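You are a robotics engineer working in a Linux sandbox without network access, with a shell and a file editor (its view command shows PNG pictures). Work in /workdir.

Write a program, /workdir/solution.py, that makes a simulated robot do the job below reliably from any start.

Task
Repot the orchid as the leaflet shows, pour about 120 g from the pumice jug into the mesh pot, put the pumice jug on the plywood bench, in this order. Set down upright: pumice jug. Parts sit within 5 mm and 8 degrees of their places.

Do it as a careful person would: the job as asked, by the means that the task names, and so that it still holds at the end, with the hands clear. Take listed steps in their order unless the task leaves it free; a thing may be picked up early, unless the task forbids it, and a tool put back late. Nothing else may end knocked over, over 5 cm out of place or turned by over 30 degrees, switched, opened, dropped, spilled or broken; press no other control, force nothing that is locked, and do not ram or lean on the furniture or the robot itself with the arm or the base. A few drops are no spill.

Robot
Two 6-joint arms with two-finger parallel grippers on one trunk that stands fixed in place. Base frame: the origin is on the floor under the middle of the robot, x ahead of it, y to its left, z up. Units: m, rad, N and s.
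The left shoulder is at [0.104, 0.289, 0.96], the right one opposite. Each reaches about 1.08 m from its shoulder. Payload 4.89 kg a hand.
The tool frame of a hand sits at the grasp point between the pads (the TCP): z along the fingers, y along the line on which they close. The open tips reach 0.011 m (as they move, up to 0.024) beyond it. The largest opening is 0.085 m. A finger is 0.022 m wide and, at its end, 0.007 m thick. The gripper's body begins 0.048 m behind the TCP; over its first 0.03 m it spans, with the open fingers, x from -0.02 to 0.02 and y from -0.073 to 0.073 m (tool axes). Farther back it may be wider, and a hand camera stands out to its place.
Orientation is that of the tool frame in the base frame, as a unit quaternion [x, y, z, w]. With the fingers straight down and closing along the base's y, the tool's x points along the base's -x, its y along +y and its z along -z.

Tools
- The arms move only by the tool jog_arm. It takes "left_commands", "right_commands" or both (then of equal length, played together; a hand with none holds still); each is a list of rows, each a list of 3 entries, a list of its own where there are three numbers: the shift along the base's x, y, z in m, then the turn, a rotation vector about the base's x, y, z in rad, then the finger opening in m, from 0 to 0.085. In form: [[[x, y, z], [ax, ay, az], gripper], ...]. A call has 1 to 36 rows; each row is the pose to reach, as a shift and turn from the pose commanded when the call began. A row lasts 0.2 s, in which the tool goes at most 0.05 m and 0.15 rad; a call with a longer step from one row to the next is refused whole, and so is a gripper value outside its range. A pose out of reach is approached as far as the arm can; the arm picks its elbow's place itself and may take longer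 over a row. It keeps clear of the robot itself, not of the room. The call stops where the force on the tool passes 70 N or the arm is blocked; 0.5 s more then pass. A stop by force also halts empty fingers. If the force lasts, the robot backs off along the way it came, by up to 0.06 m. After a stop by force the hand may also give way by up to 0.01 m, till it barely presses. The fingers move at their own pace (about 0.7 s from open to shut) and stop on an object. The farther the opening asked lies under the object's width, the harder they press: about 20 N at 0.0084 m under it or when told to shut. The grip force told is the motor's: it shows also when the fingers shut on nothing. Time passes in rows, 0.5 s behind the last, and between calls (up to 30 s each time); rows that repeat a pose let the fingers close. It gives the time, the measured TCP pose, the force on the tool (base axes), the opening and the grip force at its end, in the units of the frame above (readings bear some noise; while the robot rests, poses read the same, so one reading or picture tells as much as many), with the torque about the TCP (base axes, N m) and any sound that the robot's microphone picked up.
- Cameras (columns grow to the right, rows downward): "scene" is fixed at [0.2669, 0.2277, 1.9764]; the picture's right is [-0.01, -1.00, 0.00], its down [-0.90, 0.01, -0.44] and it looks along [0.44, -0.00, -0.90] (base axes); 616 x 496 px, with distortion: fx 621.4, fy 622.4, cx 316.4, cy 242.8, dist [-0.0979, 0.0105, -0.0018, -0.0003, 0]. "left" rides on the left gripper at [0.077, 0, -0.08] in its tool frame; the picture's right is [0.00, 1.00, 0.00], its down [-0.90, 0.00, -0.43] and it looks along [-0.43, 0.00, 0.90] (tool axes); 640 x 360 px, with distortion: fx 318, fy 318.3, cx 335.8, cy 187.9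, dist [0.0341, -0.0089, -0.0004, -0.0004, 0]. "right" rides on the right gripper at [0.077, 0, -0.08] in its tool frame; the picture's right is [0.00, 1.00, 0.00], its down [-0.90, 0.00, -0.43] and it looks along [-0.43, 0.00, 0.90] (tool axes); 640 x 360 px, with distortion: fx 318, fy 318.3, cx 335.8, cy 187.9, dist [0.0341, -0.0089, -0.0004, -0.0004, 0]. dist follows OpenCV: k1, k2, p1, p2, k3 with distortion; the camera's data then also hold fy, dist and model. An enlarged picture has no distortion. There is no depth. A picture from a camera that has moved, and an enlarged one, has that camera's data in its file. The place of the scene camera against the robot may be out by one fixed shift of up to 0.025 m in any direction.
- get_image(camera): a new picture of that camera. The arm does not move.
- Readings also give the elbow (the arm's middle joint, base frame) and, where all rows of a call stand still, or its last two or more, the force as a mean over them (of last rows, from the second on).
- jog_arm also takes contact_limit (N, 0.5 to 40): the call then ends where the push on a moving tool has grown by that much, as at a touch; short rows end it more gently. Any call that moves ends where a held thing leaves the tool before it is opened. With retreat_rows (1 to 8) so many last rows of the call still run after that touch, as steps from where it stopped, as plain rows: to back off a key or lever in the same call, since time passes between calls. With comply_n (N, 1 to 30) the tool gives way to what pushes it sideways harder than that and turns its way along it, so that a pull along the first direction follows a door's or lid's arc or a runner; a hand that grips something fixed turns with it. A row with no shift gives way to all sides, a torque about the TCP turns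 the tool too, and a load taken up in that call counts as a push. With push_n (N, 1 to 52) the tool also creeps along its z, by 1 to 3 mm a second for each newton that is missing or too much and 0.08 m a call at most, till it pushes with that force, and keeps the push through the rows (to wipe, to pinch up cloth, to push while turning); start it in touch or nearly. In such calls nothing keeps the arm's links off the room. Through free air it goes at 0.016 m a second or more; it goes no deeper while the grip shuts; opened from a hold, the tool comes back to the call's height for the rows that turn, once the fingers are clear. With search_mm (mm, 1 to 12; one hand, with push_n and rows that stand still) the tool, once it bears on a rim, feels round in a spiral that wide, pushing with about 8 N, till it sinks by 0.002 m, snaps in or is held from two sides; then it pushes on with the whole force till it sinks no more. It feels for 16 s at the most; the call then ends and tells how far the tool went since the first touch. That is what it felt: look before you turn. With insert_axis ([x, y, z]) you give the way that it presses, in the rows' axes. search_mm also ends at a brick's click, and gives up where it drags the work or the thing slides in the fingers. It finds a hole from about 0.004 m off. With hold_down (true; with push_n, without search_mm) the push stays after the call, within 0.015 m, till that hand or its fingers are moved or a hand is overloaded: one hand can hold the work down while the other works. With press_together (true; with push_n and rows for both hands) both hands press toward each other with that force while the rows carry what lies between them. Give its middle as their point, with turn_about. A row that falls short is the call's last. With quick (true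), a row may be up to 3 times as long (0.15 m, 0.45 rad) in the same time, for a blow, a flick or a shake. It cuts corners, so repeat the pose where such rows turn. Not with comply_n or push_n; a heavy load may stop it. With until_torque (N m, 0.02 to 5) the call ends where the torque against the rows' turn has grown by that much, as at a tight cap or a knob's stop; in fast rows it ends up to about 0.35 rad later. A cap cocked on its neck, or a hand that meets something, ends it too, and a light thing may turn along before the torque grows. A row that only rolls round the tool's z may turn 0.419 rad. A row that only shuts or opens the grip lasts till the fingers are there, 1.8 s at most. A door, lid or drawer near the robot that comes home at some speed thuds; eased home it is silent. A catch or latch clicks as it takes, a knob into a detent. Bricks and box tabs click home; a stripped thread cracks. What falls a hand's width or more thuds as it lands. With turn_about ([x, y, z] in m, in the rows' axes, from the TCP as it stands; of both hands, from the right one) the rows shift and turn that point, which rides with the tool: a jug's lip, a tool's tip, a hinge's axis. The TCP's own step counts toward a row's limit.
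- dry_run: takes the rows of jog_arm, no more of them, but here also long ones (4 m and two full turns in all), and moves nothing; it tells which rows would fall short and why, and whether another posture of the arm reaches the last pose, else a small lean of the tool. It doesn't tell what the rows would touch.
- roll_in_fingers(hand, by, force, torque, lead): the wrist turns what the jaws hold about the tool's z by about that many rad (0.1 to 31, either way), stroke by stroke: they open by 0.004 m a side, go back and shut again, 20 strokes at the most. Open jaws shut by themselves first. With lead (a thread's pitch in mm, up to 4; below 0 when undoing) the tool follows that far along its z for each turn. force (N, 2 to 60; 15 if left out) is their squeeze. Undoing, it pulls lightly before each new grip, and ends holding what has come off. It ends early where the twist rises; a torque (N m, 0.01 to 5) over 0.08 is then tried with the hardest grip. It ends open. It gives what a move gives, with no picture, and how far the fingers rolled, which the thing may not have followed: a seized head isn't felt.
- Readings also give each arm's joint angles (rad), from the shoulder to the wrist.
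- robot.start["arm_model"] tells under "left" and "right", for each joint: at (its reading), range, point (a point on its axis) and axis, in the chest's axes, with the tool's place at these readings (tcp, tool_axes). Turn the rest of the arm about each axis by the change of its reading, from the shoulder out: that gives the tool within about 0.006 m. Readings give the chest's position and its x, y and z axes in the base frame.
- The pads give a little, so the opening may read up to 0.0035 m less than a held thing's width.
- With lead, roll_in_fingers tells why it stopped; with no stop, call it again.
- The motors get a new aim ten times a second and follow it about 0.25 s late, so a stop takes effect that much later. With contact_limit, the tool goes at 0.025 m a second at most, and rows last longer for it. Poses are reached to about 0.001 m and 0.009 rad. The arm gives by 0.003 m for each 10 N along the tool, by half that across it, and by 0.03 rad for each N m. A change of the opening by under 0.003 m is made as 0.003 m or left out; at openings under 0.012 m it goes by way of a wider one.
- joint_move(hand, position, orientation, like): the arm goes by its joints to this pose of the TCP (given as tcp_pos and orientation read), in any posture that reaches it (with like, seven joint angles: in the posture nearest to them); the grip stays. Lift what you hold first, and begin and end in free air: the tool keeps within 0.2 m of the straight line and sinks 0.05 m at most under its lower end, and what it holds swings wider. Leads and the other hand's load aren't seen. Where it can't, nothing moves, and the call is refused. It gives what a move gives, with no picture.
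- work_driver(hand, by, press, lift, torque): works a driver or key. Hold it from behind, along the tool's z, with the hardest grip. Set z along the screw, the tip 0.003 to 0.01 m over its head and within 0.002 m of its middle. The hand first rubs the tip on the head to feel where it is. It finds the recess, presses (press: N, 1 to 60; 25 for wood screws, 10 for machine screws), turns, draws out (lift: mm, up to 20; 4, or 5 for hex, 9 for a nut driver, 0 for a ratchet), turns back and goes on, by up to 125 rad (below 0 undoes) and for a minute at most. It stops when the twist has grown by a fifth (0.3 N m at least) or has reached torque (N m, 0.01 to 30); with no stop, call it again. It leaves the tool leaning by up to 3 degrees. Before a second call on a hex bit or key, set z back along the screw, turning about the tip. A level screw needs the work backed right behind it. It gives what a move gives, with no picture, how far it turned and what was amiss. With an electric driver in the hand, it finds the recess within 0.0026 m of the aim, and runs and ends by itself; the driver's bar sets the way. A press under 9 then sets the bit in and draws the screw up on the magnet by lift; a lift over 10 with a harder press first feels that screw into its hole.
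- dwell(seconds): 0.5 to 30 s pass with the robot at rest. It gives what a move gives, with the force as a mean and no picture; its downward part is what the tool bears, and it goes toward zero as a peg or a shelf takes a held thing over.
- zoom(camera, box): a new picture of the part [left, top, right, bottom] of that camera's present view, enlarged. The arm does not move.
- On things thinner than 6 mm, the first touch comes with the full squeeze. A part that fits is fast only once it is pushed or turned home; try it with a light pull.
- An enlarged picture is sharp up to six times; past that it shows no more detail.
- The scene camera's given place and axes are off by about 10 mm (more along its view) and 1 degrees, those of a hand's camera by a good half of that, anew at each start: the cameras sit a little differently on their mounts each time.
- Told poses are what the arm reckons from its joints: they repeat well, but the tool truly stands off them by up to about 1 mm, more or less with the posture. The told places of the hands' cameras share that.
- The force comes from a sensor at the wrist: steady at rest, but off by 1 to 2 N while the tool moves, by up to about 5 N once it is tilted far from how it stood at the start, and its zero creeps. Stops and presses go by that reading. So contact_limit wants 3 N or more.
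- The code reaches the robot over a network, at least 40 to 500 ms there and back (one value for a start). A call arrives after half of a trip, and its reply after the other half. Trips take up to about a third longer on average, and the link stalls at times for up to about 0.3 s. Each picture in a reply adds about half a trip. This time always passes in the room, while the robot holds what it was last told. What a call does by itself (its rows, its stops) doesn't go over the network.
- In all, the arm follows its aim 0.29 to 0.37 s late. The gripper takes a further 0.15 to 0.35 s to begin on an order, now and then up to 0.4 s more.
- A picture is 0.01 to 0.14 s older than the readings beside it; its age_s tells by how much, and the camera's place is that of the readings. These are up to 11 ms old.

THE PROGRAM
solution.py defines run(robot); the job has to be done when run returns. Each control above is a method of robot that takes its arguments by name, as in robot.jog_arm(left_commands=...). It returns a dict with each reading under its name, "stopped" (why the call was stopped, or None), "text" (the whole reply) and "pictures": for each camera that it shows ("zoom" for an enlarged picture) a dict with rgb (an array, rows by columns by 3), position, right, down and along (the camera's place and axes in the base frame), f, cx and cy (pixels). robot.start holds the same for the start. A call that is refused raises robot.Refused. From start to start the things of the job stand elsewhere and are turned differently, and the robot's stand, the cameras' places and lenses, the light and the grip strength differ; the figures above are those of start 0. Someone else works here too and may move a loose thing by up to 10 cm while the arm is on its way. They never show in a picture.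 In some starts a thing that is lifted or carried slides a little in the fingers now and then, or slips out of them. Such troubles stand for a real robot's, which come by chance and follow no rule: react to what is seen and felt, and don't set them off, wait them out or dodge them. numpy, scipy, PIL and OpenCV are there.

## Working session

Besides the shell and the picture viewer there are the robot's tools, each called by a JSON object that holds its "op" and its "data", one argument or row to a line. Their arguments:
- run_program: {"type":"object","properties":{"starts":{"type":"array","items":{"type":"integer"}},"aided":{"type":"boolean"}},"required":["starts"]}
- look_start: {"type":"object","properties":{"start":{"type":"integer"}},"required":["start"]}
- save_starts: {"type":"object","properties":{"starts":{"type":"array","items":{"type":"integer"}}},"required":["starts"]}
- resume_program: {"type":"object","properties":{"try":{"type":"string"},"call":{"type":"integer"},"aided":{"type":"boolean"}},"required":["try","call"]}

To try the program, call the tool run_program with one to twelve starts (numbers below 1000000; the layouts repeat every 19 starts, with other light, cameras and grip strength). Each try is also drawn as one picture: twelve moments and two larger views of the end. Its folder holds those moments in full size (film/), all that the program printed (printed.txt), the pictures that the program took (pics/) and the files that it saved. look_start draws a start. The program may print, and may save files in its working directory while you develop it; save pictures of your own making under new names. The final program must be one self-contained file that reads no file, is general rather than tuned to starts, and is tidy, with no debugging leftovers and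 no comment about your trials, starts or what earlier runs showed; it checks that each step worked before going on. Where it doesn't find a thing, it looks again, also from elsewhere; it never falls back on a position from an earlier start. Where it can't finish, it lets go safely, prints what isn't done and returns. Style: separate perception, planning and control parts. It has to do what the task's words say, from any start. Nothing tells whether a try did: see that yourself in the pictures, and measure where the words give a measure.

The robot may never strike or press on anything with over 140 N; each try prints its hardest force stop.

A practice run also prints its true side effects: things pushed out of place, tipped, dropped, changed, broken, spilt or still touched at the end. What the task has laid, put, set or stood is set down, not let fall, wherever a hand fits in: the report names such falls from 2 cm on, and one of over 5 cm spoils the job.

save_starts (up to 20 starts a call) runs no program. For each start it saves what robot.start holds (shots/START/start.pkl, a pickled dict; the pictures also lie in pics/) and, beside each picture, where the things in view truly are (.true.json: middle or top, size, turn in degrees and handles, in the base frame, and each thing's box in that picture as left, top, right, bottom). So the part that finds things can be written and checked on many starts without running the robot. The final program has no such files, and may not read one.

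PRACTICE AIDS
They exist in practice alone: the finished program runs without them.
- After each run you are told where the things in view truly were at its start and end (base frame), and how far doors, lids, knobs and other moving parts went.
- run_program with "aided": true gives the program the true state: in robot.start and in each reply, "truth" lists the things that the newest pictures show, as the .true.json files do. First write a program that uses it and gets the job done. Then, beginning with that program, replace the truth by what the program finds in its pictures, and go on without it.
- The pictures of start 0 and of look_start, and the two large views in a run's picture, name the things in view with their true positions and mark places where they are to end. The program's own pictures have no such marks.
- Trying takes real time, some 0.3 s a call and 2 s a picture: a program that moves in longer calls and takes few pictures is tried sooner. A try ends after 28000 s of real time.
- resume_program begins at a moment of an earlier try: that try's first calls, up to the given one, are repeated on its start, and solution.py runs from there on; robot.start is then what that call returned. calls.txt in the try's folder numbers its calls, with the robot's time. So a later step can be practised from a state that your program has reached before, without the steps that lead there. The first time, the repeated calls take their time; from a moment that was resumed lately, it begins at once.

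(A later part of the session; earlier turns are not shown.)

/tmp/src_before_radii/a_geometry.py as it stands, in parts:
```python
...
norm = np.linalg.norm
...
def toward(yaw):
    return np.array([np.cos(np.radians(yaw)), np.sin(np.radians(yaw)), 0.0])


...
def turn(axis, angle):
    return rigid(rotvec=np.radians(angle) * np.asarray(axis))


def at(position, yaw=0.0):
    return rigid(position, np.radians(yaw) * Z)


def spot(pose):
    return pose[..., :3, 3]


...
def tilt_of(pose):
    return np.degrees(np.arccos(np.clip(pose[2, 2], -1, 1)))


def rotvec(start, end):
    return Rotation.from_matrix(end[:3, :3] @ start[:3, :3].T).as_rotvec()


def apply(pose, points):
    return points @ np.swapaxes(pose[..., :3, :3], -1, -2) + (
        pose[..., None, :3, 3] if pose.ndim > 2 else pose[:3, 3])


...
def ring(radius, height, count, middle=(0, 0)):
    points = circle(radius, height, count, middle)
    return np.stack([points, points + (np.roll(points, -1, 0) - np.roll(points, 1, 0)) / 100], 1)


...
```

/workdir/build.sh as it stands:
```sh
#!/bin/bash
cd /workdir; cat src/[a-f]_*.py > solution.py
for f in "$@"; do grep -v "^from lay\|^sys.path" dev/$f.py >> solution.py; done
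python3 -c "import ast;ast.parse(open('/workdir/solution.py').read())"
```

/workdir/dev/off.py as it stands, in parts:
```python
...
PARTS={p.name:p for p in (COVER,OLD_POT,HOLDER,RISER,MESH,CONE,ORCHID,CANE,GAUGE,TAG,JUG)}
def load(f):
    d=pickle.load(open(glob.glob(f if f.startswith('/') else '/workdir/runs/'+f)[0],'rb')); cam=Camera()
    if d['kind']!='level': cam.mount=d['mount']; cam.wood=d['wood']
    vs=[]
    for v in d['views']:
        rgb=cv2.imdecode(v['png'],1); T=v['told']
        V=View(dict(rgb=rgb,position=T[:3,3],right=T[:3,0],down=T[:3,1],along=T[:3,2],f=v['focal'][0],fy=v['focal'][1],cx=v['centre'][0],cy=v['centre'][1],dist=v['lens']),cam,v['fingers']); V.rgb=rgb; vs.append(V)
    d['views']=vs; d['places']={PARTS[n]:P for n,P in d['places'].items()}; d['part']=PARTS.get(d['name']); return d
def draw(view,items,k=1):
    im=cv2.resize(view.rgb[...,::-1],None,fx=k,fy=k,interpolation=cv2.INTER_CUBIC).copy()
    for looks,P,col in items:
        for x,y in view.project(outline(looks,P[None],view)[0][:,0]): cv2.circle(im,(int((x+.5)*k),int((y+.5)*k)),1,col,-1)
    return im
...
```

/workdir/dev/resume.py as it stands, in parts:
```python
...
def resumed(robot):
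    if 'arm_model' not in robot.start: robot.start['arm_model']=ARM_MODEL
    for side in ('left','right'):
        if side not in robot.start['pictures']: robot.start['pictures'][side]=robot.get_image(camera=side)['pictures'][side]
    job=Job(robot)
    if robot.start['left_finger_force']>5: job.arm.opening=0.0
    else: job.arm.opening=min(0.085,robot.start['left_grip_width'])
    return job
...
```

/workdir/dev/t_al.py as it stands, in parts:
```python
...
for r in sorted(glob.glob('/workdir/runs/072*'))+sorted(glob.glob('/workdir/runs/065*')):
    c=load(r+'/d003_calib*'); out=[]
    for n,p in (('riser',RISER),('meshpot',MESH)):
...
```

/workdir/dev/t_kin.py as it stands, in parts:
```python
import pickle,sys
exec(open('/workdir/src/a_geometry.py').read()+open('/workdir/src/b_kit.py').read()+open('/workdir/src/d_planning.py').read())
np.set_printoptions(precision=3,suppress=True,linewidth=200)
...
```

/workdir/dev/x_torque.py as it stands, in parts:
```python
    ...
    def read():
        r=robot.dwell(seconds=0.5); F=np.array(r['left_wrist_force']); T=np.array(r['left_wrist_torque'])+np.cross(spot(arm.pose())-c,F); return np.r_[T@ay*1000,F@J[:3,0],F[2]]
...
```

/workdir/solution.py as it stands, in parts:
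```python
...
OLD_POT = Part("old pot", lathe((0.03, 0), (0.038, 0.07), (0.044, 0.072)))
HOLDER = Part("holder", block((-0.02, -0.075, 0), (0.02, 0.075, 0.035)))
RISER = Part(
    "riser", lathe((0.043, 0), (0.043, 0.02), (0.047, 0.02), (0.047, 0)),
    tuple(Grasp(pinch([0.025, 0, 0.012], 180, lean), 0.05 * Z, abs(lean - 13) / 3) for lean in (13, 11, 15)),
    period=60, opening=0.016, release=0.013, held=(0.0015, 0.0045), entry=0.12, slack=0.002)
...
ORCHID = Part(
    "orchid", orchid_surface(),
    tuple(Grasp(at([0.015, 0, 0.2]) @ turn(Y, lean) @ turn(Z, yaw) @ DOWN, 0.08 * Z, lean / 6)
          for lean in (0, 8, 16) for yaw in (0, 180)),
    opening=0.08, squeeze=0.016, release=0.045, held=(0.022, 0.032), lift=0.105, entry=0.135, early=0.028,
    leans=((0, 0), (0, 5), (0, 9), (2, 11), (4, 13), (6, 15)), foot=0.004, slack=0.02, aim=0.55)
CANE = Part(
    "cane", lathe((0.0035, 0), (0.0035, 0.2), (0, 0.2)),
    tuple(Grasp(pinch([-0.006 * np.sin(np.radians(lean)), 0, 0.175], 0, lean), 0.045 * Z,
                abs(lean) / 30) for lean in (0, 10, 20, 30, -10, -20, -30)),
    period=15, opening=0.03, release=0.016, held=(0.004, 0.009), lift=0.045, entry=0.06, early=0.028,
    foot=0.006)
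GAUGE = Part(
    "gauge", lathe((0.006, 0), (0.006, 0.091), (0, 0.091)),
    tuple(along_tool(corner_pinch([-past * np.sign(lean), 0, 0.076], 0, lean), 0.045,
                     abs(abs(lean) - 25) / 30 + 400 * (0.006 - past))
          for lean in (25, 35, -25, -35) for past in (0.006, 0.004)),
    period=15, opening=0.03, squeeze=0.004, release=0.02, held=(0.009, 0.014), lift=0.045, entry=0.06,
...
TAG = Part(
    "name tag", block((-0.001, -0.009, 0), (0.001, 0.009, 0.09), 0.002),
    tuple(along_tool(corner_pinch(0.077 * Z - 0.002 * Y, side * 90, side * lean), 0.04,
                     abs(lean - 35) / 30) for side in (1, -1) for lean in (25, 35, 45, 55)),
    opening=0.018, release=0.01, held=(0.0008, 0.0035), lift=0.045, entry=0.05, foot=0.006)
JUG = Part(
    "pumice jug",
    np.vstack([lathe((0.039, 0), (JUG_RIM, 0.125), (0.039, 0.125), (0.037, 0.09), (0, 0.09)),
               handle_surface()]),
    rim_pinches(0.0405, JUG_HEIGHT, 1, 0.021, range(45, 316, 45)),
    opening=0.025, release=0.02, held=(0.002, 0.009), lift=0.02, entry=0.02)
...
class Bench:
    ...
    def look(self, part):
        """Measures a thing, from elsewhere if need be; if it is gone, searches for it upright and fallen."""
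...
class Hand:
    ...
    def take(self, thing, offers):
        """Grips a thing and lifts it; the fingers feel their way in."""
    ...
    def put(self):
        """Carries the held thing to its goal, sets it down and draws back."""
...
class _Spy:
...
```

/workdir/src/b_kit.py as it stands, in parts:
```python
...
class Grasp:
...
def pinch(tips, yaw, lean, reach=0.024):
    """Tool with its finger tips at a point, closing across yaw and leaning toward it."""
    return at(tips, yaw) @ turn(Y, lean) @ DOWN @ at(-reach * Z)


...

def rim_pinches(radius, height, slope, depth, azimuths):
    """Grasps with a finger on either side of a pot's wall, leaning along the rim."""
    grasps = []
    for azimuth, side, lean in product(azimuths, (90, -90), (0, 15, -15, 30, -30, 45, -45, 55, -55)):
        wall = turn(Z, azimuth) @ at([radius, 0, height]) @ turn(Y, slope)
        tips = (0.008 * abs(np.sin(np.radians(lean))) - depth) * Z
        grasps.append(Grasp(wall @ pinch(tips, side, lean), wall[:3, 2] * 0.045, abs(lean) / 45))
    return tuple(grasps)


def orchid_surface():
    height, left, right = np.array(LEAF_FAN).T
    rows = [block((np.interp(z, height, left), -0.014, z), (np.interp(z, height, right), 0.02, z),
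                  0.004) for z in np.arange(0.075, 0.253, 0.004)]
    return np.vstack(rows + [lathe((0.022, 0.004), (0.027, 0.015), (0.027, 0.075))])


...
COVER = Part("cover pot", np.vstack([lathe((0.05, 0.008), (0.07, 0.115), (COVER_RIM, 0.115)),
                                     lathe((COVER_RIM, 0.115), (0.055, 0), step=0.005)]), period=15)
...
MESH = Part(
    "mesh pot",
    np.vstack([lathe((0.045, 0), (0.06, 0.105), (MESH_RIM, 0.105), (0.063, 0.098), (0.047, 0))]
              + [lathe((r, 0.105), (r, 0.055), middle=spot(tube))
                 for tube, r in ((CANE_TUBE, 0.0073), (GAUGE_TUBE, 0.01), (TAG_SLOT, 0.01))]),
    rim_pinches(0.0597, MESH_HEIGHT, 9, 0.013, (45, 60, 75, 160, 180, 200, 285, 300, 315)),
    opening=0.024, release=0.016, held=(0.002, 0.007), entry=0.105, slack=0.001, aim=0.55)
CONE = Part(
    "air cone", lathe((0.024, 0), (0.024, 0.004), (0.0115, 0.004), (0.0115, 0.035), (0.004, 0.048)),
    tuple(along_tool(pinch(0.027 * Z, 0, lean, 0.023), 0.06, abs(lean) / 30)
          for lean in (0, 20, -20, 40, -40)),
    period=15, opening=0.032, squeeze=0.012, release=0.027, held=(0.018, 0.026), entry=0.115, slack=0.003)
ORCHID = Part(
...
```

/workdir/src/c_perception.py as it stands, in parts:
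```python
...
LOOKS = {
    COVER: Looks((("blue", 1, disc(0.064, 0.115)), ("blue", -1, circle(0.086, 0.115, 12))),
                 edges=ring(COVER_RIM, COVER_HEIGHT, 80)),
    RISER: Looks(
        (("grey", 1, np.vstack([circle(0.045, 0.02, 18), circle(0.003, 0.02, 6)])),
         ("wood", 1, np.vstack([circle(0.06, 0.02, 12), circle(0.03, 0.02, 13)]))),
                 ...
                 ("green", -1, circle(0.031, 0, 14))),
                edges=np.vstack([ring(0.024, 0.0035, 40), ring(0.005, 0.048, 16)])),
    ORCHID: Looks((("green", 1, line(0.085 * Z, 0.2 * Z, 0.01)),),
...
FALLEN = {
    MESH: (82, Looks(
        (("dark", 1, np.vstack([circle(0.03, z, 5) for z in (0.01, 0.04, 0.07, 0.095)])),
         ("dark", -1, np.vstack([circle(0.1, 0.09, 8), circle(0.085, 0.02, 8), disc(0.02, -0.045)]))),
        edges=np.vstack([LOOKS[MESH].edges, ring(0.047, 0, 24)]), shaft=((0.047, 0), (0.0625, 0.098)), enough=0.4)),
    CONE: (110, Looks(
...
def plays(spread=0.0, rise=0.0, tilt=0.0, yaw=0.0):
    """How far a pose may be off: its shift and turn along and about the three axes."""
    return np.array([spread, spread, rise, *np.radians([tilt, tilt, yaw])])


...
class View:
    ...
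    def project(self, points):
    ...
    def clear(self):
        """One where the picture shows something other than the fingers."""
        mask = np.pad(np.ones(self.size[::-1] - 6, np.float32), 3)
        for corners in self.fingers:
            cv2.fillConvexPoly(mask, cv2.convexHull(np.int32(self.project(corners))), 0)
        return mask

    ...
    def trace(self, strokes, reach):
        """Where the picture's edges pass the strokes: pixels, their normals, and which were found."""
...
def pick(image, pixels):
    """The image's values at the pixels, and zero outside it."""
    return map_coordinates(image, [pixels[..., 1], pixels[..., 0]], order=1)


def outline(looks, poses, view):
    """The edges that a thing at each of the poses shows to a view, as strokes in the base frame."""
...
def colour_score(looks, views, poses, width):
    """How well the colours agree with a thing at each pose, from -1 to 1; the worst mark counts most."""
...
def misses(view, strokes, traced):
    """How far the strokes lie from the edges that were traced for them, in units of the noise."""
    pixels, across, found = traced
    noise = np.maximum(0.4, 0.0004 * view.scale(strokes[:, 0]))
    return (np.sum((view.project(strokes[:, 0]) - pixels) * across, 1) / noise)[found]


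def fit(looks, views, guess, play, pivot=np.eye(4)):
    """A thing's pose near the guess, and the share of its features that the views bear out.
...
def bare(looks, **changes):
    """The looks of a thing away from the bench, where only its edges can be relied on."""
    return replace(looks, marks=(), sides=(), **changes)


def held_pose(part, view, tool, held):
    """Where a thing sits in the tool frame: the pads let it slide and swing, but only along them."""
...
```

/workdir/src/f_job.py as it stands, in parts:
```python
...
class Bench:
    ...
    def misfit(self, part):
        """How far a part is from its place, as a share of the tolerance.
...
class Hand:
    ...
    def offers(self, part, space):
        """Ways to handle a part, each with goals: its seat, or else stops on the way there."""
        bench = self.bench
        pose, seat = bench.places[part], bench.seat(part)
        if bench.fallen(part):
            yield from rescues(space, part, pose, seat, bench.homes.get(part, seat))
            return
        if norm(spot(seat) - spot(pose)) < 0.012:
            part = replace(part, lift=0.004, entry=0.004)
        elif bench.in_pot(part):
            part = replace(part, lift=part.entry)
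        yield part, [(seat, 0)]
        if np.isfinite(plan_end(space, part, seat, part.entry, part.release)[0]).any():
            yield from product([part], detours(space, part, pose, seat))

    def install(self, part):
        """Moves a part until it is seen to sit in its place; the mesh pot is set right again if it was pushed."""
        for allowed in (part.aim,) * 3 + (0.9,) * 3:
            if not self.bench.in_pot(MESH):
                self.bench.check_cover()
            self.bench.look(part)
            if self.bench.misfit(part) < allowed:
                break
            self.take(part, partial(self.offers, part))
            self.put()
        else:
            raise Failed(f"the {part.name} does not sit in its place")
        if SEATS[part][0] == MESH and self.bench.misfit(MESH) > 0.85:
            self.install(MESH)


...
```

View /workdir/dev/o.png

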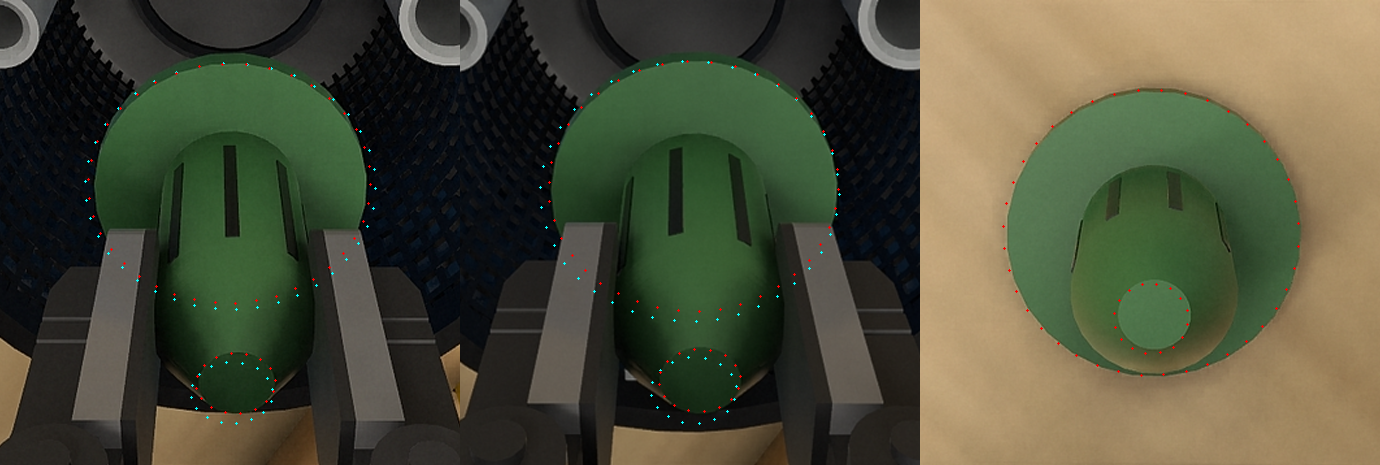

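```bash
cd /workdir/dev; cat > t_cone.py <<'E'
from off import *
held=[load(f) for f in sorted(glob.glob('/workdir/runs/07[2678]_*/*carried_aircone*'))][:26]
two=[load(f) for f in sorted(glob.glob('/workdir/runs/078_*/*look_aircone*'))]
for rf,hf,rt,ht in ((0.024,0.0035,0.005,0.048),(0.0237,0.003,0.005,0.048),(0.0237,0.002,0.005,0.048),(0.0237,0.002,0.0048,0.048)):
    LOOKS[CONE]=replace(LOOKS[CONE],edges=np.vstack([ring(rf,hf,40),ring(rt,ht,16)]))
    E=[]
    for d in held:
        seen,su=held_pose(CONE,d['views'][0],d['tool'],d['held']); E.append(np.r_[(spot(seen)-spot(d['held']))*1000,np.degrees(rotvec(d['held'],seen))[1],su*10]); d['views'][0].maps.clear()
    E=np.array(E); print(rf,hf,rt,ht,'held',E.mean(0),E.std(0),'max',norm(E[:,:3],axis=1).max().round(1))
    F=[]
    for d in two:
        P=d['places'][CONE]; inp=P[2,3]>0.76; z0=d['places'][MESH][2,3]+0.004 if inp else d['places'][COVER][2,3]
        pose,su=fit(bare(LOOKS[CONE]),d['views'],P,plays(0.002,0.004,1,1)); F.append((inp,(pose[2,3]-z0)*1000,su*10))
        for v in d['views']: v.maps.clear()
    F=np.array(F); print('   two-view z bench',F[F[:,0]==0,1],'pot',F[F[:,0]==1,1],'su',F[:,2].mean().round(1),flush=True)
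E
python3 t_cone.py
```

```text
0.024 0.0035 0.005 0.048 held [-1.6  0.1  2.5  0.6  8. ] [0.8 0.5 1.2 1.2 0.8] max 5.1
   two-view z bench [1.  1.1 0.8 1.9 1.4 1.7] pot [0.9 2.2 2.4 2.  3.  1. ] su 9.1
0.0237 0.003 0.005 0.048 held [-1.3  0.3  2.1  0.5  8.4] [0.9 0.6 1.2 1.2 0.7] max 4.7
   two-view z bench [2.6 2.5 2.1 3.1 2.6 3.2] pot [2.2 3.2 3.9 3.8 4.1 2.9] su 8.8
0.0237 0.002 0.005 0.048 held [-1.7  0.3  1.9 -0.2  8.4] [1.  0.6 1.  1.2 0.6] max 4.8
   two-view z bench [3.8 3.4 3.3 4.3 3.7 4.2] pot [3.2 4.5 5.  4.8 5.2 4.1] su 8.4
0.0237 0.002 0.0048 0.048 held [-1.6  0.3  1.3 -0.8  8.4] [1.  0.6 1.1 1.2 0.6] max 4.7
   two-view z bench [3.7 3.5 3.3 4.4 3.8 4.1] pot [4.  5.7 5.2 4.9 5.5 4.1] su 8.5
```

```bash
cd /workdir/dev; cat > t_cone.py <<'E'
from off import *
two=[load(f) for f in sorted(glob.glob('/workdir/runs/078_*/*look_aircone*'))]
for d in two:
    P=d['places'][CONE]; inp=P[2,3]>0.76; z0=d['places'][MESH][2,3]+0.004 if inp else d['places'][COVER][2,3]; out=[]
    P=fit(bare(LOOKS[CONE]),d['views'],P,plays(0.002,0.004,1,1))[0]
    for r,h in ((0.024,0.0035),(0.005,0.048)):
        c=apply(P,h*Z); x=np.r_[c,r]
        for reach in (0.001,0.0006):
            tr=[v.trace(x[:3]+ring(x[3],0,60),reach) for v in d['views']]
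            x=least_squares(lambda x:np.concatenate([misses(v,x[:3]+ring(x[3],0,60),t) for v,t in zip(d['views'],tr)]),x,loss='cauchy',f_scale=0.5,x_scale=0.001).x
        out.append(f"h {(x[2]-z0)*1000:.1f} r {x[3]*1000:.2f}")
    print(inp,*out)
    for v in d['views']: v.maps.clear()
E
python3 t_cone.py
```

```text
False h 4.5 r 24.11 h 47.8 r 5.01
True h 4.9 r 23.97 h 47.6 r 5.02
False h 5.5 r 23.85 h 48.3 r 4.99
True h 6.7 r 23.90 h 48.9 r 5.02
False h 4.5 r 24.07 h 48.2 r 5.01
True h 7.3 r 23.86 h 49.3 r 5.04
False h 6.3 r 23.84 h 49.4 r 4.98
True h 6.3 r 23.94 h 48.7 r 5.04
False h 5.5 r 23.85 h 48.4 r 4.96
True h 7.3 r 23.75 h 49.7 r 4.97
False h 6.3 r 23.83 h 49.1 r 4.98
True h 4.8 r 24.07 h 47.5 r 5.03
```

```bash
cd /workdir; python3 - <<'E'
p='src/b_kit.py'; s=open(p).read()
old=s[s.index("def rim_pinches"):s.index("def orchid_surface")]
new='''def rim_pinches(radius, height, slope, depth, azimuths):
    """Grasps with a finger on either side of a pot's wall, leaning along the rim.

    The pads must be square to the wall in the middle of where they touch it, or they turn the pot."""
    grasps = []
    for azimuth, side, lean in product(azimuths, (90, -90), (0, 15, -15, 30, -30, 45, -45, 55, -55)):
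        wall = turn(Z, azimuth) @ at([radius, 0, height]) @ turn(Y, slope)
        angle = np.radians(lean)
        tips = (0.008 * abs(np.sin(angle)) - depth) * Z - 0.56 * depth * np.tan(angle) * toward(side)
        grasps.append(Grasp(wall @ pinch(tips, side, lean), wall[:3, 2] * 0.045, abs(lean) / 45))
    return tuple(grasps)


'''
s=s.replace(old,new).replace("entry=0.115, slack=0.003)","entry=0.115, slack=0.007)")
open(p,'w').write(s)
p='src/c_perception.py'; s=open(p).read()
s=s.replace("ring(0.024, 0.0035, 40)","ring(0.024, 0.0045, 40)")
open(p,'w').write(s)
p='src/f_job.py'; s=open(p).read()
s=s.replace("part = replace(part, lift=0.004, entry=0.004)","part = replace(part, lift=0.004, entry=0.004, slack=np.inf)")
s=s.replace("self.bench.misfit(MESH) > 0.85:","self.bench.misfit(MESH) > (MESH.aim if part == CONE else 0.85):")
open(p,'w').write(s)
E
for r in runs/07[2678]_*; do echo -n "${r: -3} "; grep -m1 -A3 "took mesh pot" $r/log.txt | sed 's/.*took.*yaw/yaw/; s/.*held mesh pot//; s/.*lowered mesh pot.*//; s/.*SEAT/SEAT/' | tr '\n' ' ' | sed 's/  */ /g'; echo; done; grep -n " 4[23][0-9]\.[0-9] s" runs/078_start274/calls.txt; ls runs/078_start274 | grep -i "nametag\|meshpot" | head -8;  ls runs/078_start274 | grep -i "nametag"
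```

```text
249 yaw 34.0 tilt 171.0 [ 0.1 -1.1 1.2] ang 1.8 su 0.86 SEAT [ 0.6 -0.7 -0.4] -1.0 0.38 True 
252 yaw 123.0 tilt 170.9 [0. 0.9 0.7] ang 1.0 su 0.78 SEAT [ 0.3 -0.3 -0.5] -0.4 0.2 True 
254 yaw 125.6 tilt 171.2 [ 1.4 -2.4 0.7] ang 1.6 su 0.86 SEAT [-0.7 0.9 -0.8] 0.0 0.28 True 
255 yaw 154.7 tilt 170.7 [1. 3.5 1.1] ang 3.0 su 0.88 SEAT [ 0.6 -1.6 -0.8] 0.6 0.47 True 
256 yaw 10.9 tilt 170.9 [-0.7 0.6 0.4] ang 1.1 su 0.83 SEAT [ 0.8 0.5 -0.6] 0.1 0.25 True 
257 yaw 149.9 tilt 171.0 [ 0.4 -1.4 -1. ] ang 0.6 su 0.89 SEAT [ 1.4 0.4 -1.1] -0.1 0.39 True 
248 yaw 33.2 tilt 171.3 [1.1 1.7 0. ] ang 1.2 su 0.81 SEAT [ 0.2 -0.9 0.2] 0.2 0.22 True 
250 yaw 128.5 tilt 171.3 [0.9 0.3 2.2] ang 3.5 su 0.78 SEAT [-1.4 -1.1 -0.4] 1.8 0.67 False 
251 yaw 93.1 tilt 171.1 [ 0.8 -1.1 0.9] ang 1.0 su 0.89 SEAT [-1.2 0.4 -0.1] -0.1 0.27 True 
253 yaw -174.9 tilt 162.4 [-1.8 0.1 1.2] ang 1.4 su 0.76 SEAT [-1. 0.4 -0. ] -0.2 0.23 True 
258 yaw 156.5 tilt 170.9 [1.2 0.7 1.5] ang 0.6 su 0.81 SEAT [ 0.5 0. -0.5] 0.7 0.24 True 
259 yaw 27.7 tilt 171.0 [ 0.7 -1.8 0.3] ang 2.2 su 0.88 SEAT [-0.4 0. -0.3] -0.4 0.16 True 
260 yaw 63.9 tilt 171.2 [-1.3 0.1 1. ] ang 1.1 su 0.86 SEAT [-0.8 0.4 -0.1] -0.1 0.21 True 
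261 yaw 69.6 tilt 171.1 [ 1. -0.6 0.4] ang 0.7 su 0.79 SEAT [ 0.2 0.7 -1.4] 0.4 0.4 True 
262 yaw 29.8 tilt 171.0 [-2. -0.4 0.9] ang 1.4 su 0.75 SEAT [0.1 0.9 0.7] 1.4 0.45 True 
263 yaw 152.1 tilt 170.8 [0.2 0.2 0.3] ang 0.9 su 0.89 SEAT [ 0.8 -0.5 -0.4] 0.6 0.3 True 
264 yaw 92.8 tilt 171.0 [ 0.4 0.1 -5.9] ang 1.9 su 0.79 SEAT [0.2 0.3 0.1] 1.2 0.28 True 
265 yaw 44.0 tilt 171.0 [ 1.6 -2.1 0.5] ang 0.6 su 0.82 SEAT [ 0.5 0.3 -0.5] 0.3 0.21 True 
266 yaw 127.3 tilt 134.4 [-5. 1.1 7.6] ang 2.4 su 0.93 SEAT [0.8 2.4 0.2] 31.9 5.74 False 
268 yaw 34.0 tilt 171.4 [ 0.5 -1.6 1.5] ang 1.4 su 0.88 SEAT [-0.1 -0.5 -0.4] -0.9 0.27 True 
271 yaw 24.9 tilt 170.9 [ 0.9 -1.4 1.5] ang 0.5 su 0.86 SEAT [ 0.7 0.3 -0.4] -0.2 0.2 True 
273 yaw 125.3 tilt 170.7 [ 0.8 -2. 1.3] ang 1.5 su 0.88 SEAT [ 0.1 0.4 -0.3] -0.7 0.21 True 
274 yaw 155.3 tilt 171.2 [1.3 2.7 0.5] ang 2.1 su 0.87 SEAT [ 0.2 0.8 -1. ] 0.7 0.38 True 
275 yaw 11.2 tilt 171.1 [-0.6 0.7 -4.4] ang 1.3 su 0.83 SEAT [ 0.2 0.4 -0.2] 0.1 0.12 True 
119:119 420.4 s jog_arm
120:120 420.8 s zoom
121:121 427.1 s jog_arm
122:122 427.4 s zoom
123:123 433.4 s jog_arm
124:124 433.8 s zoom
d012_look_meshpot.pkl
d013_near_meshpot.pkl
d014_carried_meshpot.pkl
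d015_look_meshpot.pkl
d024_look_meshpot.pkl
d025_near_meshpot.pkl
d026_carried_meshpot.pkl
d027_look_meshpot.pkl
d078_look_nametag.pkl
d079_near_nametag.pkl
d080_look_nametag.pkl
d081_look_nametag.pkl
d083_look_nametag.pkl
d084_scan_nametag.pkl
d085_look_nametag.pkl
d086_near_nametag.pkl
d087_look_nametag.pkl
d088_near_nametag.pkl
d089_look_nametag.pkl
d090_look_nametag.pkl
d091_near_nametag.pkl
d092_look_nametag.pkl
d093_look_nametag.pkl
d095_look_nametag.pkl
d096_scan_nametag.pkl
d097_look_nametag.pkl
d098_near_nametag.pkl
```

```bash
cd /workdir/dev; cat > t_cone.py <<'E'
from off import *
ims=[]
for n in (26,29):
    d=load(f'078_start274/d0{n}_carried*'); v=d['views'][0]; P=d['tool']@d['held']; seen,su=held_pose(MESH,v,d['tool'],d['held'])
    ims.append(draw(v,[(LOOKS[MESH],P,(255,255,0)),(LOOKS[MESH],d['tool']@seen,(0,0,255))],1.1))
cv2.imwrite('o.png',np.hstack(ims))
E
python3 t_cone.py
```

```text
(no output)
```

View /workdir/dev/o.png

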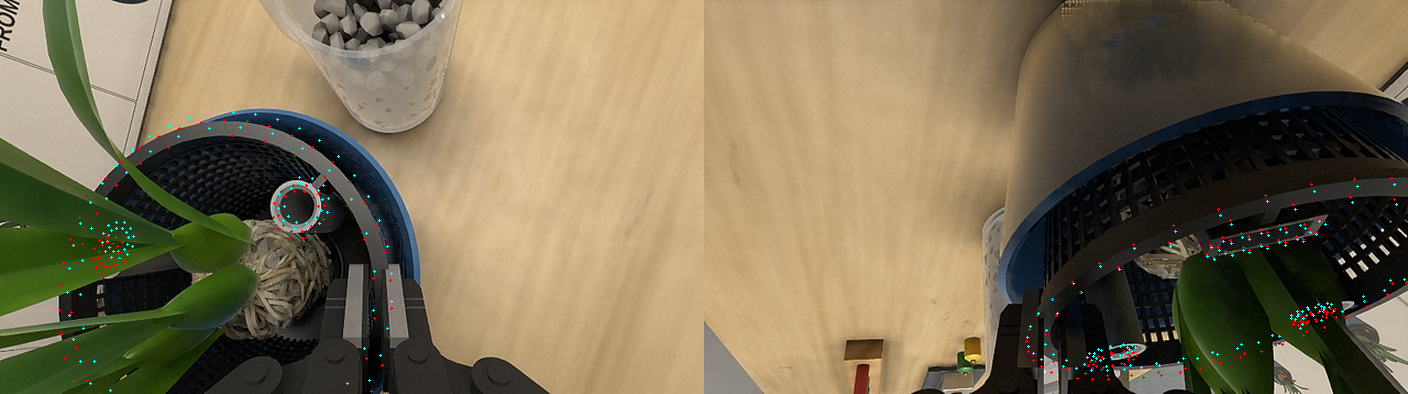

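```bash
cd /workdir; cut -c1-220 dev/r237.py | head -30; ls runs/078_start274 | grep "d02[0-4]"
```

```text
def run(robot):
    np.set_printoptions(precision=0,suppress=True,linewidth=200)
    job=resumed(robot); arm=job.arm; K=arm.kinematics; arm.grip(0.02)
    top=np.array([0.7405,0.347,0.946])
    def put(p,pitch,along,side):
        T=at([0.9,0.2,1.2],-5)@turn(Y,-pitch)@DOWN
        for _ in range(12):
            b=K.solve(T)[2]; ac=(b[7]-b[5])/0.12; out=np.cross(ac,Z); T=at(p-(b[7]+along*out+side*ac))@T
        return T
    for along,side,pitch in ((0,0.025,70),(0,-0.025,70),(0,0.045,70),(0,-0.045,70),(0,-0.085,70),(0,-0.13,70),(0.03,0,70),(-0.03,0,70),(-0.08,0,75),(-0.14,0,85)):
        z=0.08-0.5*min(along,0); arm.follow([put(top+0.16*Z,pitch,along,side),put(top+z*Z,pitch,along,side)],0.02)
        while z>-0.06:
            z-=0.003; arm.follow([put(top+z*Z,pitch,along,side)])
            t=arm.reading['text']; b=K.solve(arm.pose())[2]*1000
            hit='leant' in t or arm.reading['stopped'] or norm(spot(arm.pose())-spot(arm.aim))>0.002
            if hit or z<-0.055:
                u=(b[-1]-b[7])/norm(b[-1]-b[7]); ac=(b[7]-b[5])/120; d=top*1000-b[7]
                print(along,side,'dz',round(b[7][2]-946),'u,ac,n',np.array([d@u,d@ac,d@np.cross(u,ac)]),[l for l in t.split('\n') if 'leant' in l or 'stopped' in l]); break
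        arm.follow([put(top+0.16*Z,pitch,along,side)],0.02)
d020_look_orchid.pkl
d021_near_orchid.pkl
d022_carried_orchid.pkl
d023_look_orchid.pkl
d024_look_meshpot.pkl
```

```bash
cd /workdir/dev; cat > mkstate.py <<'E'
"""mkstate.py RUN/pickle-glob : writes dev/state.py with what the program knew then"""
import sys,glob,pickle,numpy as np
f=sorted(glob.glob('/workdir/runs/'+sys.argv[1]))[0]; d=pickle.load(open(f,'rb')); run=f.rsplit('/',1)[0]
c=pickle.load(open(glob.glob(run+'/d003_calib*')[0],'rb'))['clutter']
_,i=np.unique(np.round(c/0.006),axis=0,return_index=True); c=c[i]
homes={}
for g in sorted(glob.glob(run+'/*_near_*')):
    if g>f: break
    e=pickle.load(open(g,'rb')); homes.setdefault(e['name'],e['places'][e['name']].round(5).tolist())
S=dict(places={k:v.round(6).tolist() for k,v in d['places'].items()},homes=homes,edges=d['edges'].tolist(),mount=d['mount'].tolist(),wood=list(map(float,d['wood'])),clutter=c.round(3).tolist())
open('/workdir/dev/state.py','w').write('STATE='+repr(S)+'''
def restored(robot):
    job=resumed(robot); b=job.bench; P={p.name:p for p in (COVER,OLD_POT,HOLDER,RISER,MESH,CONE,ORCHID,CANE,GAUGE,TAG,JUG)}
    b.places={P[k]:np.array(v) for k,v in STATE['places'].items()}; b.homes={P[k]:np.array(v) for k,v in STATE['homes'].items()}
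    b.edges,b.clutter=np.array(STATE['edges']),np.array(STATE['clutter']); job.arm.camera.mount=np.array(STATE['mount']); job.arm.camera.wood=np.array(STATE['wood'])
    return job
''')
E
python3 mkstate.py '078_start274/d023*'; cat > x_reseat.py <<'E'
def run(robot):
    job=restored(_Spy(robot)); b,h=job.bench,job.hand
    for k in range(7):
        b.look(MESH)
        h.take(MESH,partial(h.offers,MESH)); h.put()
    b.look(MESH); b.look(ORCHID)
E
cd ..; ./build.sh trace resume state x_reseat; ls -la solution.py
```

```text
-rw-r--r-- 1 agent agent 1154329 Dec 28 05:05 solution.py
```

{"op": "resume_program", "data": {
  "try": "078_start274",
  "call": 122
}}

```text
start 274: the program ran to its end; ended at 806 s after 110 calls; force stops 0; side effects: none; picture: runs/079_start274/film.png
truly, at the start (base frame, m): pot riser middle [0.501, 0.01, 0.75], turned -35.0 degrees; mesh pot middle [0.708, -0.066, 0.793], turned 175.0 degrees; air cone middle [0.483, 0.226, 0.764], turned -15.0 degrees; potbound orchid middle [0.763, 0.454, 0.869], turned -80.0 degrees; green cane middle [0.538, 0.398, 0.846], turned -90.0 degrees; water level gauge middle [0.535, 0.351, 0.791], turned -90.0 degrees; yellow name tag middle [0.536, 0.301, 0.791], turned -90.0 degrees; pumice jug middle [0.694, 0.069, 0.803], turned -1.0 degrees; plywood bench top [0.76, -0.129, 0.74], turned -90.0 degrees; glazed cover pot middle [0.68, 0.211, 0.798], turned -90.0 degrees
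truly, at the end (base frame, m): pot riser middle [0.681, 0.214, 0.758], turned -30.0 degrees; mesh pot middle [0.678, 0.212, 0.821], turned -91.0 degrees; air cone middle [0.679, 0.213, 0.796], turned -16.0 degrees; potbound orchid middle [0.681, 0.217, 0.902], turned -91.0 degrees; green cane middle [0.538, 0.398, 0.846], turned -90.0 degrees; water level gauge middle [0.535, 0.351, 0.791], turned -90.0 degrees; yellow name tag middle [0.536, 0.301, 0.791], turned -90.0 degrees; pumice jug middle [0.694, 0.069, 0.803], turned -1.0 degrees; plywood bench top [0.76, -0.129, 0.74], turned -90.0 degrees; glazed cover pot middle [0.68, 0.212, 0.798], turned -90.0 degrees; yellow riser middle [0.55, -0.36, 0.792], turned -90.0 degrees; blue riser middle [0.55, -0.308, 0.799], turned -90.0 degrees; green riser middle [0.55, -0.256, 0.807], turned -90.0 degrees; outgrown clear pot middle [0.764, 0.45, 0.776], turned -80.0 degrees
```

```bash
cd /workdir; cut -c1-150 $(ls -d runs/* | tail -1)/log.txt | sed 's/  */ /g'
```

```text
 435 look mesh pot [684.6 215.1 768.2] yaw 1.8 tilt 0.1 su 0.80 0.81 0.81 SEAT [ 3.6 1. -0.5] 1.8 1.04 False
 453 took mesh pot w 0.0048 F 37.1 tool [624.5 198.9 887.6] yaw 106.7 tilt 148.8
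 461 lowered mesh pot feels 2 [ 0.3 -0.1 -1.3] tilt 0
 475 look mesh pot [683.6 215.1 768.0] yaw -0.2 tilt 0.1 su 0.79 0.79 0.80 SEAT [ 2.6 1. -0.7] -0.2 0.6 False
 494 took mesh pot w 0.0055 F 37.5 tool [622.6 202.9 885.5] yaw 101.0 tilt 134.7
 502 lowered mesh pot feels 2 [-0.2 -0.2 -1.1] tilt 0
 516 look mesh pot [684.6 216.4 768.1] yaw 1.0 tilt 0.0 su 0.82 0.82 0.81 SEAT [ 3.6 2.3 -0.6] 1.0 1.03 False
 547 took mesh pot w 0.0048 F 37.1 tool [732.9 255.7 887.7] yaw -48.9 tilt 148.5
 555 lowered mesh pot feels 2 [ 0.3 0.8 -1.4] tilt 0
 574 look mesh pot [680.7 214.1 767.9] yaw -0.6 tilt 0.0 su 0.81 0.82 0.82 SEAT [-0.3 -0.1 -0.8] -0.6 0.28 True
 600 took mesh pot w 0.0053 F 37.7 tool [729.6 251.4 887.9] yaw -50.5 tilt 148.8
 608 lowered mesh pot feels 2 [-0.3 0.1 -1.8] tilt 0
 628 look mesh pot [680.3 214.1 767.9] yaw 0.0 tilt 0.1 su 0.79 0.80 0.80 SEAT [-0.6 -0.1 -0.8] 0.0 0.21 True
 654 took mesh pot w 0.0053 F 36.9 tool [729.8 251.6 887.6] yaw -50.0 tilt 148.6
 662 lowered mesh pot feels 2 [-0.1 -0.6 -1.4] tilt 0
 682 look mesh pot [680.7 214.1 767.7] yaw -0.2 tilt 0.1 su 0.76 0.78 0.77 SEAT [-0.3 -0.1 -1. ] -0.2 0.24 True
 708 took mesh pot w 0.0053 F 36.8 tool [730.1 252.1 887.9] yaw -49.8 tilt 148.7
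 716 lowered mesh pot feels 2 [ 0.8 0.7 -1.7] tilt 0
 736 look mesh pot [681.2 214.2 767.7] yaw 0.2 tilt 0.1 su 0.76 0.79 0.78 SEAT [ 0.2 0. -1. ] 0.2 0.23 True
 764 took mesh pot w 0.0053 F 37.1 tool [729.7 251.8 887.8] yaw -49.8 tilt 148.9
 772 lowered mesh pot feels 2 [-0.7 -0. -1.5] tilt 0
 793 look mesh pot [679.8 214.0 768.0] yaw -0.5 tilt 0.0 su 0.72 0.72 0.72 SEAT [-1.2 -0.1 -0.7] -0.5 0.37 True
 805 look orchid [681.8 214.9 773.6] yaw -90.9 tilt 0.0 su 0.68 0.84 0.85 0.63 SEAT [-0.5 2.3 1. ] -0.3 0.5 True
```

```bash
cd /workdir; sed -i 's/replace(part, lift=0.004, entry=0.004, slack=np.inf)/replace(part, lift=0.01, entry=0.01, slack=np.inf)/' src/f_job.py; sed -i 's/range(7)/range(4)/' dev/x_reseat.py; ./build.sh trace resume state x_reseat
```

```text
(no output)
```

{"op": "resume_program", "data": {
  "try": "078_start274",
  "call": 122
}}

```text
start 274: the program ran to its end; ended at 617 s after 61 calls; force stops 0; side effects: none; picture: runs/080_start274/film.png
truly, at the start (base frame, m): pot riser middle [0.501, 0.01, 0.75], turned -35.0 degrees; mesh pot middle [0.708, -0.066, 0.793], turned 175.0 degrees; air cone middle [0.483, 0.226, 0.764], turned -15.0 degrees; potbound orchid middle [0.763, 0.454, 0.869], turned -80.0 degrees; green cane middle [0.538, 0.398, 0.846], turned -90.0 degrees; water level gauge middle [0.535, 0.351, 0.791], turned -90.0 degrees; yellow name tag middle [0.536, 0.301, 0.791], turned -90.0 degrees; pumice jug middle [0.694, 0.069, 0.803], turned -1.0 degrees; plywood bench top [0.76, -0.129, 0.74], turned -90.0 degrees; glazed cover pot middle [0.68, 0.211, 0.798], turned -90.0 degrees
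truly, at the end (base frame, m): mesh pot middle [0.679, 0.215, 0.821], turned -91.0 degrees; potbound orchid middle [0.679, 0.216, 0.902], turned -91.0 degrees; green cane middle [0.538, 0.398, 0.846], turned -90.0 degrees; water level gauge middle [0.535, 0.351, 0.791], turned -90.0 degrees; yellow name tag middle [0.536, 0.301, 0.791], turned -90.0 degrees; pumice jug middle [0.694, 0.069, 0.803], turned -1.0 degrees; plywood bench top [0.76, -0.129, 0.74], turned -90.0 degrees; glazed cover pot middle [0.68, 0.212, 0.798], turned -90.0 degrees; yellow riser middle [0.55, -0.36, 0.792], turned -90.0 degrees; blue riser middle [0.55, -0.308, 0.799], turned -90.0 degrees; green riser middle [0.55, -0.256, 0.807], turned -90.0 degrees; outgrown clear pot middle [0.764, 0.45, 0.776], turned -80.0 degrees
```

```bash
cd /workdir; cut -c1-150 $(ls -d runs/* | tail -1)/log.txt | sed 's/  */ /g'; cd dev; cat > t_cone.py <<'E'
from off import *
ims=[]
for n in ('078_start274/d079','078_start274/d085','078_start274/d086','078_start274/d087','078_start274/d090','078_start274/d097'):
    d=load(n+'*'); v=d['views'][0]; P=d['places'][TAG]
    ims.append(cv2.resize(draw(v,[(FALLEN[TAG][1],P,(0,0,255))],1),(480,270)))
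cv2.imwrite('o.png',np.vstack([np.hstack(ims[:3]),np.hstack(ims[3:])]))
E
python3 t_cone.py
```

```text
 435 look mesh pot [684.4 215.0 768.3] yaw 1.8 tilt 0.1 su 0.82 0.86 0.85 SEAT [ 3.4 0.8 -0.5] 1.8 1.01 False
 453 took mesh pot w 0.0048 F 36.3 tool [624.6 199.3 894.3] yaw 106.8 tilt 149.0
 461 lowered mesh pot feels 2 [ 0.2 0.1 -1.8] tilt 0
 474 look mesh pot [684.0 215.2 768.2] yaw -0.8 tilt 0.0 su 0.84 0.82 0.82 SEAT [ 3. 1.1 -0.5] -0.8 0.77 False
 493 took mesh pot w 0.0053 F 37.3 tool [623.2 204.4 892.5] yaw 100.6 tilt 134.3
 501 lowered mesh pot feels 2 [ 0.2 -0.1 -0.8] tilt 0
 514 look mesh pot [683.6 216.6 768.0] yaw 0.9 tilt 0.0 su 0.80 0.80 0.80 SEAT [ 2.6 2.4 -0.7] 0.9 0.87 False
 526 near mesh pot [681.7 216.3 767.9] yaw 3.4 tilt 0.0 0.55
 535 took mesh pot w 0.0055 F 37.9 tool [733.3 179.0 894.3] yaw -129.0 tilt 148.8
 543 lowered mesh pot feels 2 [ 0.4 -0.6 -1.2] tilt 0
 559 look mesh pot [680.8 215.6 767.8] yaw -0.8 tilt 0.1 su 0.82 0.82 0.83 SEAT [-0.1 1.4 -0.9] -0.8 0.48 True
 579 took mesh pot w 0.0055 F 37.6 tool [729.2 177.3 894.3] yaw -131.0 tilt 148.9
 587 lowered mesh pot feels 2 [ 0.1 0.6 -1.7] tilt 0
 604 look mesh pot [681.4 216.8 767.8] yaw -1.2 tilt 0.1 su 0.76 0.77 0.76 SEAT [ 0.4 2.6 -0.9] -1.2 0.75 False
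 616 look orchid [680.4 214.1 773.7] yaw -90.4 tilt 0.3 su 0.84 0.86 0.85 0.63 SEAT [ 2.8 -0.9 1. ] 0.9 0.62 False
```

View /workdir/dev/o.png

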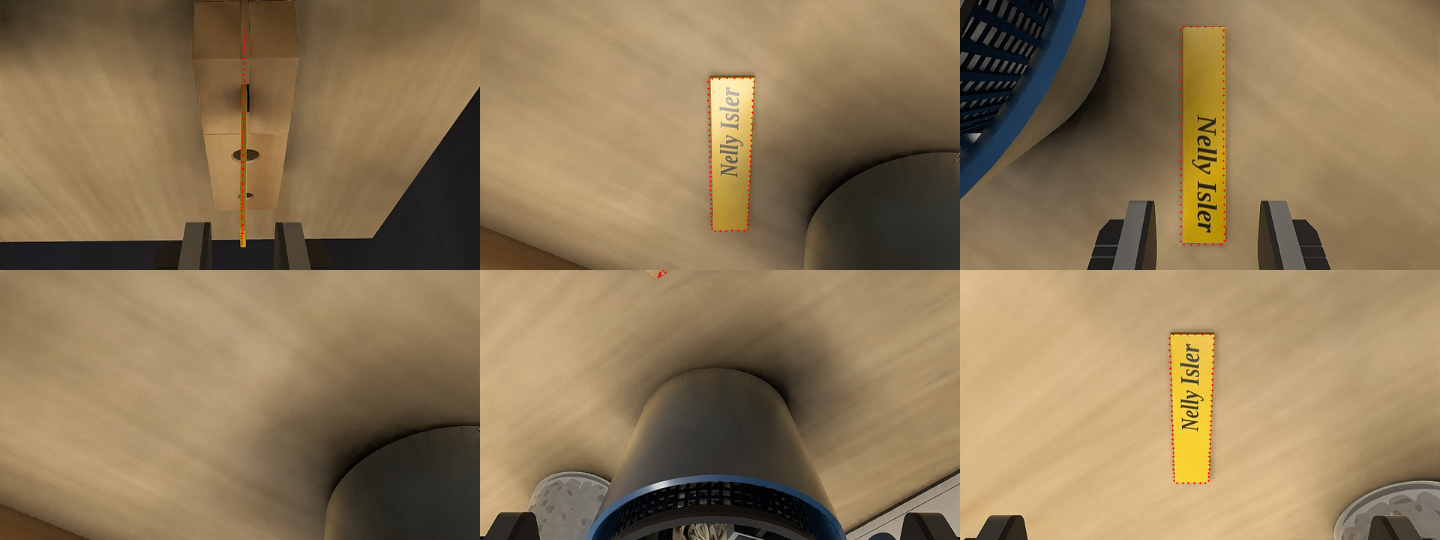

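```bash
cd /workdir; sed -i 's/replace(part, lift=0.01, entry=0.01, slack=np.inf)/replace(part, lift=0.004, entry=0.004, slack=np.inf)/' src/f_job.py; sed -i 's/opening=0.024, release=0.016, held=(0.002, 0.007)/opening=0.024, release=0.0125, held=(0.002, 0.007)/' src/b_kit.py; sed -i 's/range(4)/range(3)/' dev/x_reseat.py; ./build.sh trace resume state x_reseat; cd dev; cat > t_ff.py <<'E'
from off import *
for f in sorted(glob.glob('/workdir/runs/*/d*_look_*.pkl')):
    if int(f[14:17])<30: continue
    d=pickle.load(open(f,'rb')); P=d['places'].get(d['name'])
    if P is None or tilt_of(P)<20 or PARTS[d['name']] not in FALLEN or len(d['views'])!=3: continue
    d=load(f); p=d['part']; L=FALLEN[p][1]; V=d['views']
    vis=np.mean([pick(v.clear,v.project(outline(L,P[None],v)[0][:,0])).mean() for v in V])
    su=fit(L,V,P,plays(0.0005,0.0005,0.5,0.5))[1]
    print(f[14:-4].replace('_start','_').replace('_look',''),f"tilt {tilt_of(P):.0f} su {su:.2f} col {colour_score(L,V,P[None],0.001)[0]:.2f} vis {vis:.2f}",'' if su>=L.enough else '-',flush=True)
E
python3 t_ff.py | awk '{printf "%s | ", $0} NR%2==0{print ""}'
```

```text
055_1/d025_orchid tilt 97 su 0.52 col 0.26 vis 1.00  | 055_1/d026_orchid tilt 96 su 0.56 col 0.25 vis 1.00  | 
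055_1/d037_cane tilt 90 su 0.75 col 0.72 vis 1.00  | 055_1/d054_nametag tilt 53 su 0.67 col -0.21 vis 0.67 - | 
055_1/d056_nametag tilt 90 su 0.82 col 0.73 vis 0.88  | 055_3/d028_orchid tilt 93 su 0.42 col 0.38 vis 1.00  | 
055_3/d029_orchid tilt 92 su 0.40 col 0.39 vis 1.00  | 055_3/d046_nametag tilt 94 su 0.80 col -0.51 vis 0.46  | 
055_5/d019_aircone tilt 112 su 0.61 col 0.64 vis 1.00  | 055_5/d020_aircone tilt 111 su 0.67 col 0.67 vis 1.00  | 
055_5/d028_orchid tilt 84 su 0.41 col 0.43 vis 1.00  | 055_5/d029_orchid tilt 85 su 0.39 col 0.43 vis 1.00  | 
055_5/d045_nametag tilt 90 su 0.78 col 0.49 vis 1.00  | 055_5/d046_nametag tilt 90 su 0.86 col 0.50 vis 1.00  | 
055_8/d025_orchid tilt 96 su 0.48 col 0.33 vis 1.00  | 055_8/d026_orchid tilt 96 su 0.49 col 0.32 vis 1.00  | 
055_8/d034_cane tilt 98 su 0.39 col 0.19 vis 1.00 - | 055_8/d038_cane tilt 110 su 0.37 col -0.02 vis 1.00 - | 
055_8/d044_cane tilt 94 su 0.37 col 0.33 vis 1.00 - | 055_8/d048_cane tilt 109 su 0.30 col 0.08 vis 1.00 - | 
056_1/d031_orchid tilt 76 su 0.44 col 0.29 vis 1.00  | 056_1/d032_orchid tilt 76 su 0.43 col 0.30 vis 1.00  | 
056_12/d023_orchid tilt 75 su 0.15 col -0.18 vis 1.00 - | 056_12/d027_orchid tilt 56 su 0.10 col -0.40 vis 1.00 - | 
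056_12/d033_orchid tilt 96 su 0.41 col 0.20 vis 0.98  | 056_14/d023_orchid tilt 96 su 0.55 col 0.40 vis 1.00  | 
056_14/d024_orchid tilt 96 su 0.53 col 0.45 vis 1.00  | 056_3/d026_orchid tilt 93 su 0.54 col 0.27 vis 1.00  | 
056_3/d027_orchid tilt 93 su 0.59 col 0.30 vis 1.00  | 056_5/d023_orchid tilt 97 su 0.36 col 0.21 vis 1.00  | 
056_5/d024_orchid tilt 97 su 0.35 col 0.24 vis 1.00  | 056_8/d028_orchid tilt 97 su 0.52 col 0.41 vis 1.00  | 
056_8/d029_orchid tilt 95 su 0.52 col 0.40 vis 1.00  | 057_0/d022_aircone tilt 110 su 0.72 col 0.71 vis 1.00  | 
057_0/d036_orchid tilt 28 su 0.13 col -0.28 vis 1.00 - | 057_0/d046_orchid tilt 69 su 0.19 col -0.13 vis 1.00 - | 
057_0/d050_orchid tilt 42 su 0.14 col -0.40 vis 1.00 - | 057_0/d061_gauge tilt 89 su 0.83 col 0.58 vis 1.00  | 
057_0/d073_nametag tilt 90 su 1.00 col 0.09 vis 1.00  | 057_0/d075_nametag tilt 90 su 0.99 col 0.28 vis 1.00  | 
057_0/d077_nametag tilt 90 su 0.97 col -0.06 vis 0.85  | 057_4/d023_orchid tilt 95 su 0.51 col 0.43 vis 1.00  | 
057_4/d039_gauge tilt 90 su 0.77 col 0.57 vis 1.00  | 057_4/d040_gauge tilt 90 su 0.84 col 0.26 vis 1.00  | 
057_4/d048_nametag tilt 90 su 0.81 col 0.35 vis 1.00  | 057_4/d050_nametag tilt 90 su 0.99 col 0.39 vis 1.00  | 
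057_4/d052_nametag tilt 90 su 0.93 col 0.13 vis 1.00  | 057_4/d054_nametag tilt 90 su 0.97 col 0.45 vis 1.00  | 
057_4/d056_nametag tilt 90 su 0.99 col 0.19 vis 1.00  | 057_4/d058_nametag tilt 90 su 0.97 col 0.07 vis 1.00  | 
057_4/d060_nametag tilt 90 su 1.00 col 0.02 vis 1.00  | 057_4/d062_nametag tilt 90 su 0.99 col 0.37 vis 1.00  | 
057_4/d064_nametag tilt 90 su 1.00 col 0.45 vis 1.00  | 057_4/d066_nametag tilt 90 su 1.00 col 0.46 vis 1.00  | 
057_6/d034_orchid tilt 76 su 0.49 col 0.27 vis 1.00  | 057_6/d036_orchid tilt 76 su 0.47 col 0.26 vis 1.00  | 
057_6/d059_gauge tilt 90 su 0.85 col 0.62 vis 1.00  | 057_6/d071_nametag tilt 90 su 0.71 col 0.43 vis 1.00  | 
057_6/d072_nametag tilt 90 su 1.00 col 0.05 vis 1.00  | 057_7/d027_orchid tilt 93 su 0.55 col 0.47 vis 1.00  | 
057_7/d051_gauge tilt 119 su 0.15 col 0.01 vis 1.00 - | 057_7/d055_gauge tilt 90 su 0.81 col 0.50 vis 1.00  | 
061_236/d028_cane tilt 90 su 0.76 col 0.72 vis 1.00  | 078_274/d085_nametag tilt 89 su 0.87 col 0.19 vis 1.00  | 
078_274/d087_nametag tilt 121 su 0.97 col -0.21 vis 0.14  | 078_274/d089_nametag tilt 121 su 0.20 col -0.57 vis 1.00 - | 
078_274/d090_nametag tilt 64 su 0.85 col -0.48 vis 0.44  | 078_274/d092_nametag tilt 64 su 0.30 col -0.57 vis 1.00 - | 
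078_274/d093_nametag tilt 64 su 0.20 col -0.57 vis 1.00 - | 078_274/d097_nametag tilt 90 su 0.99 col 0.66 vis 1.00  | 
```

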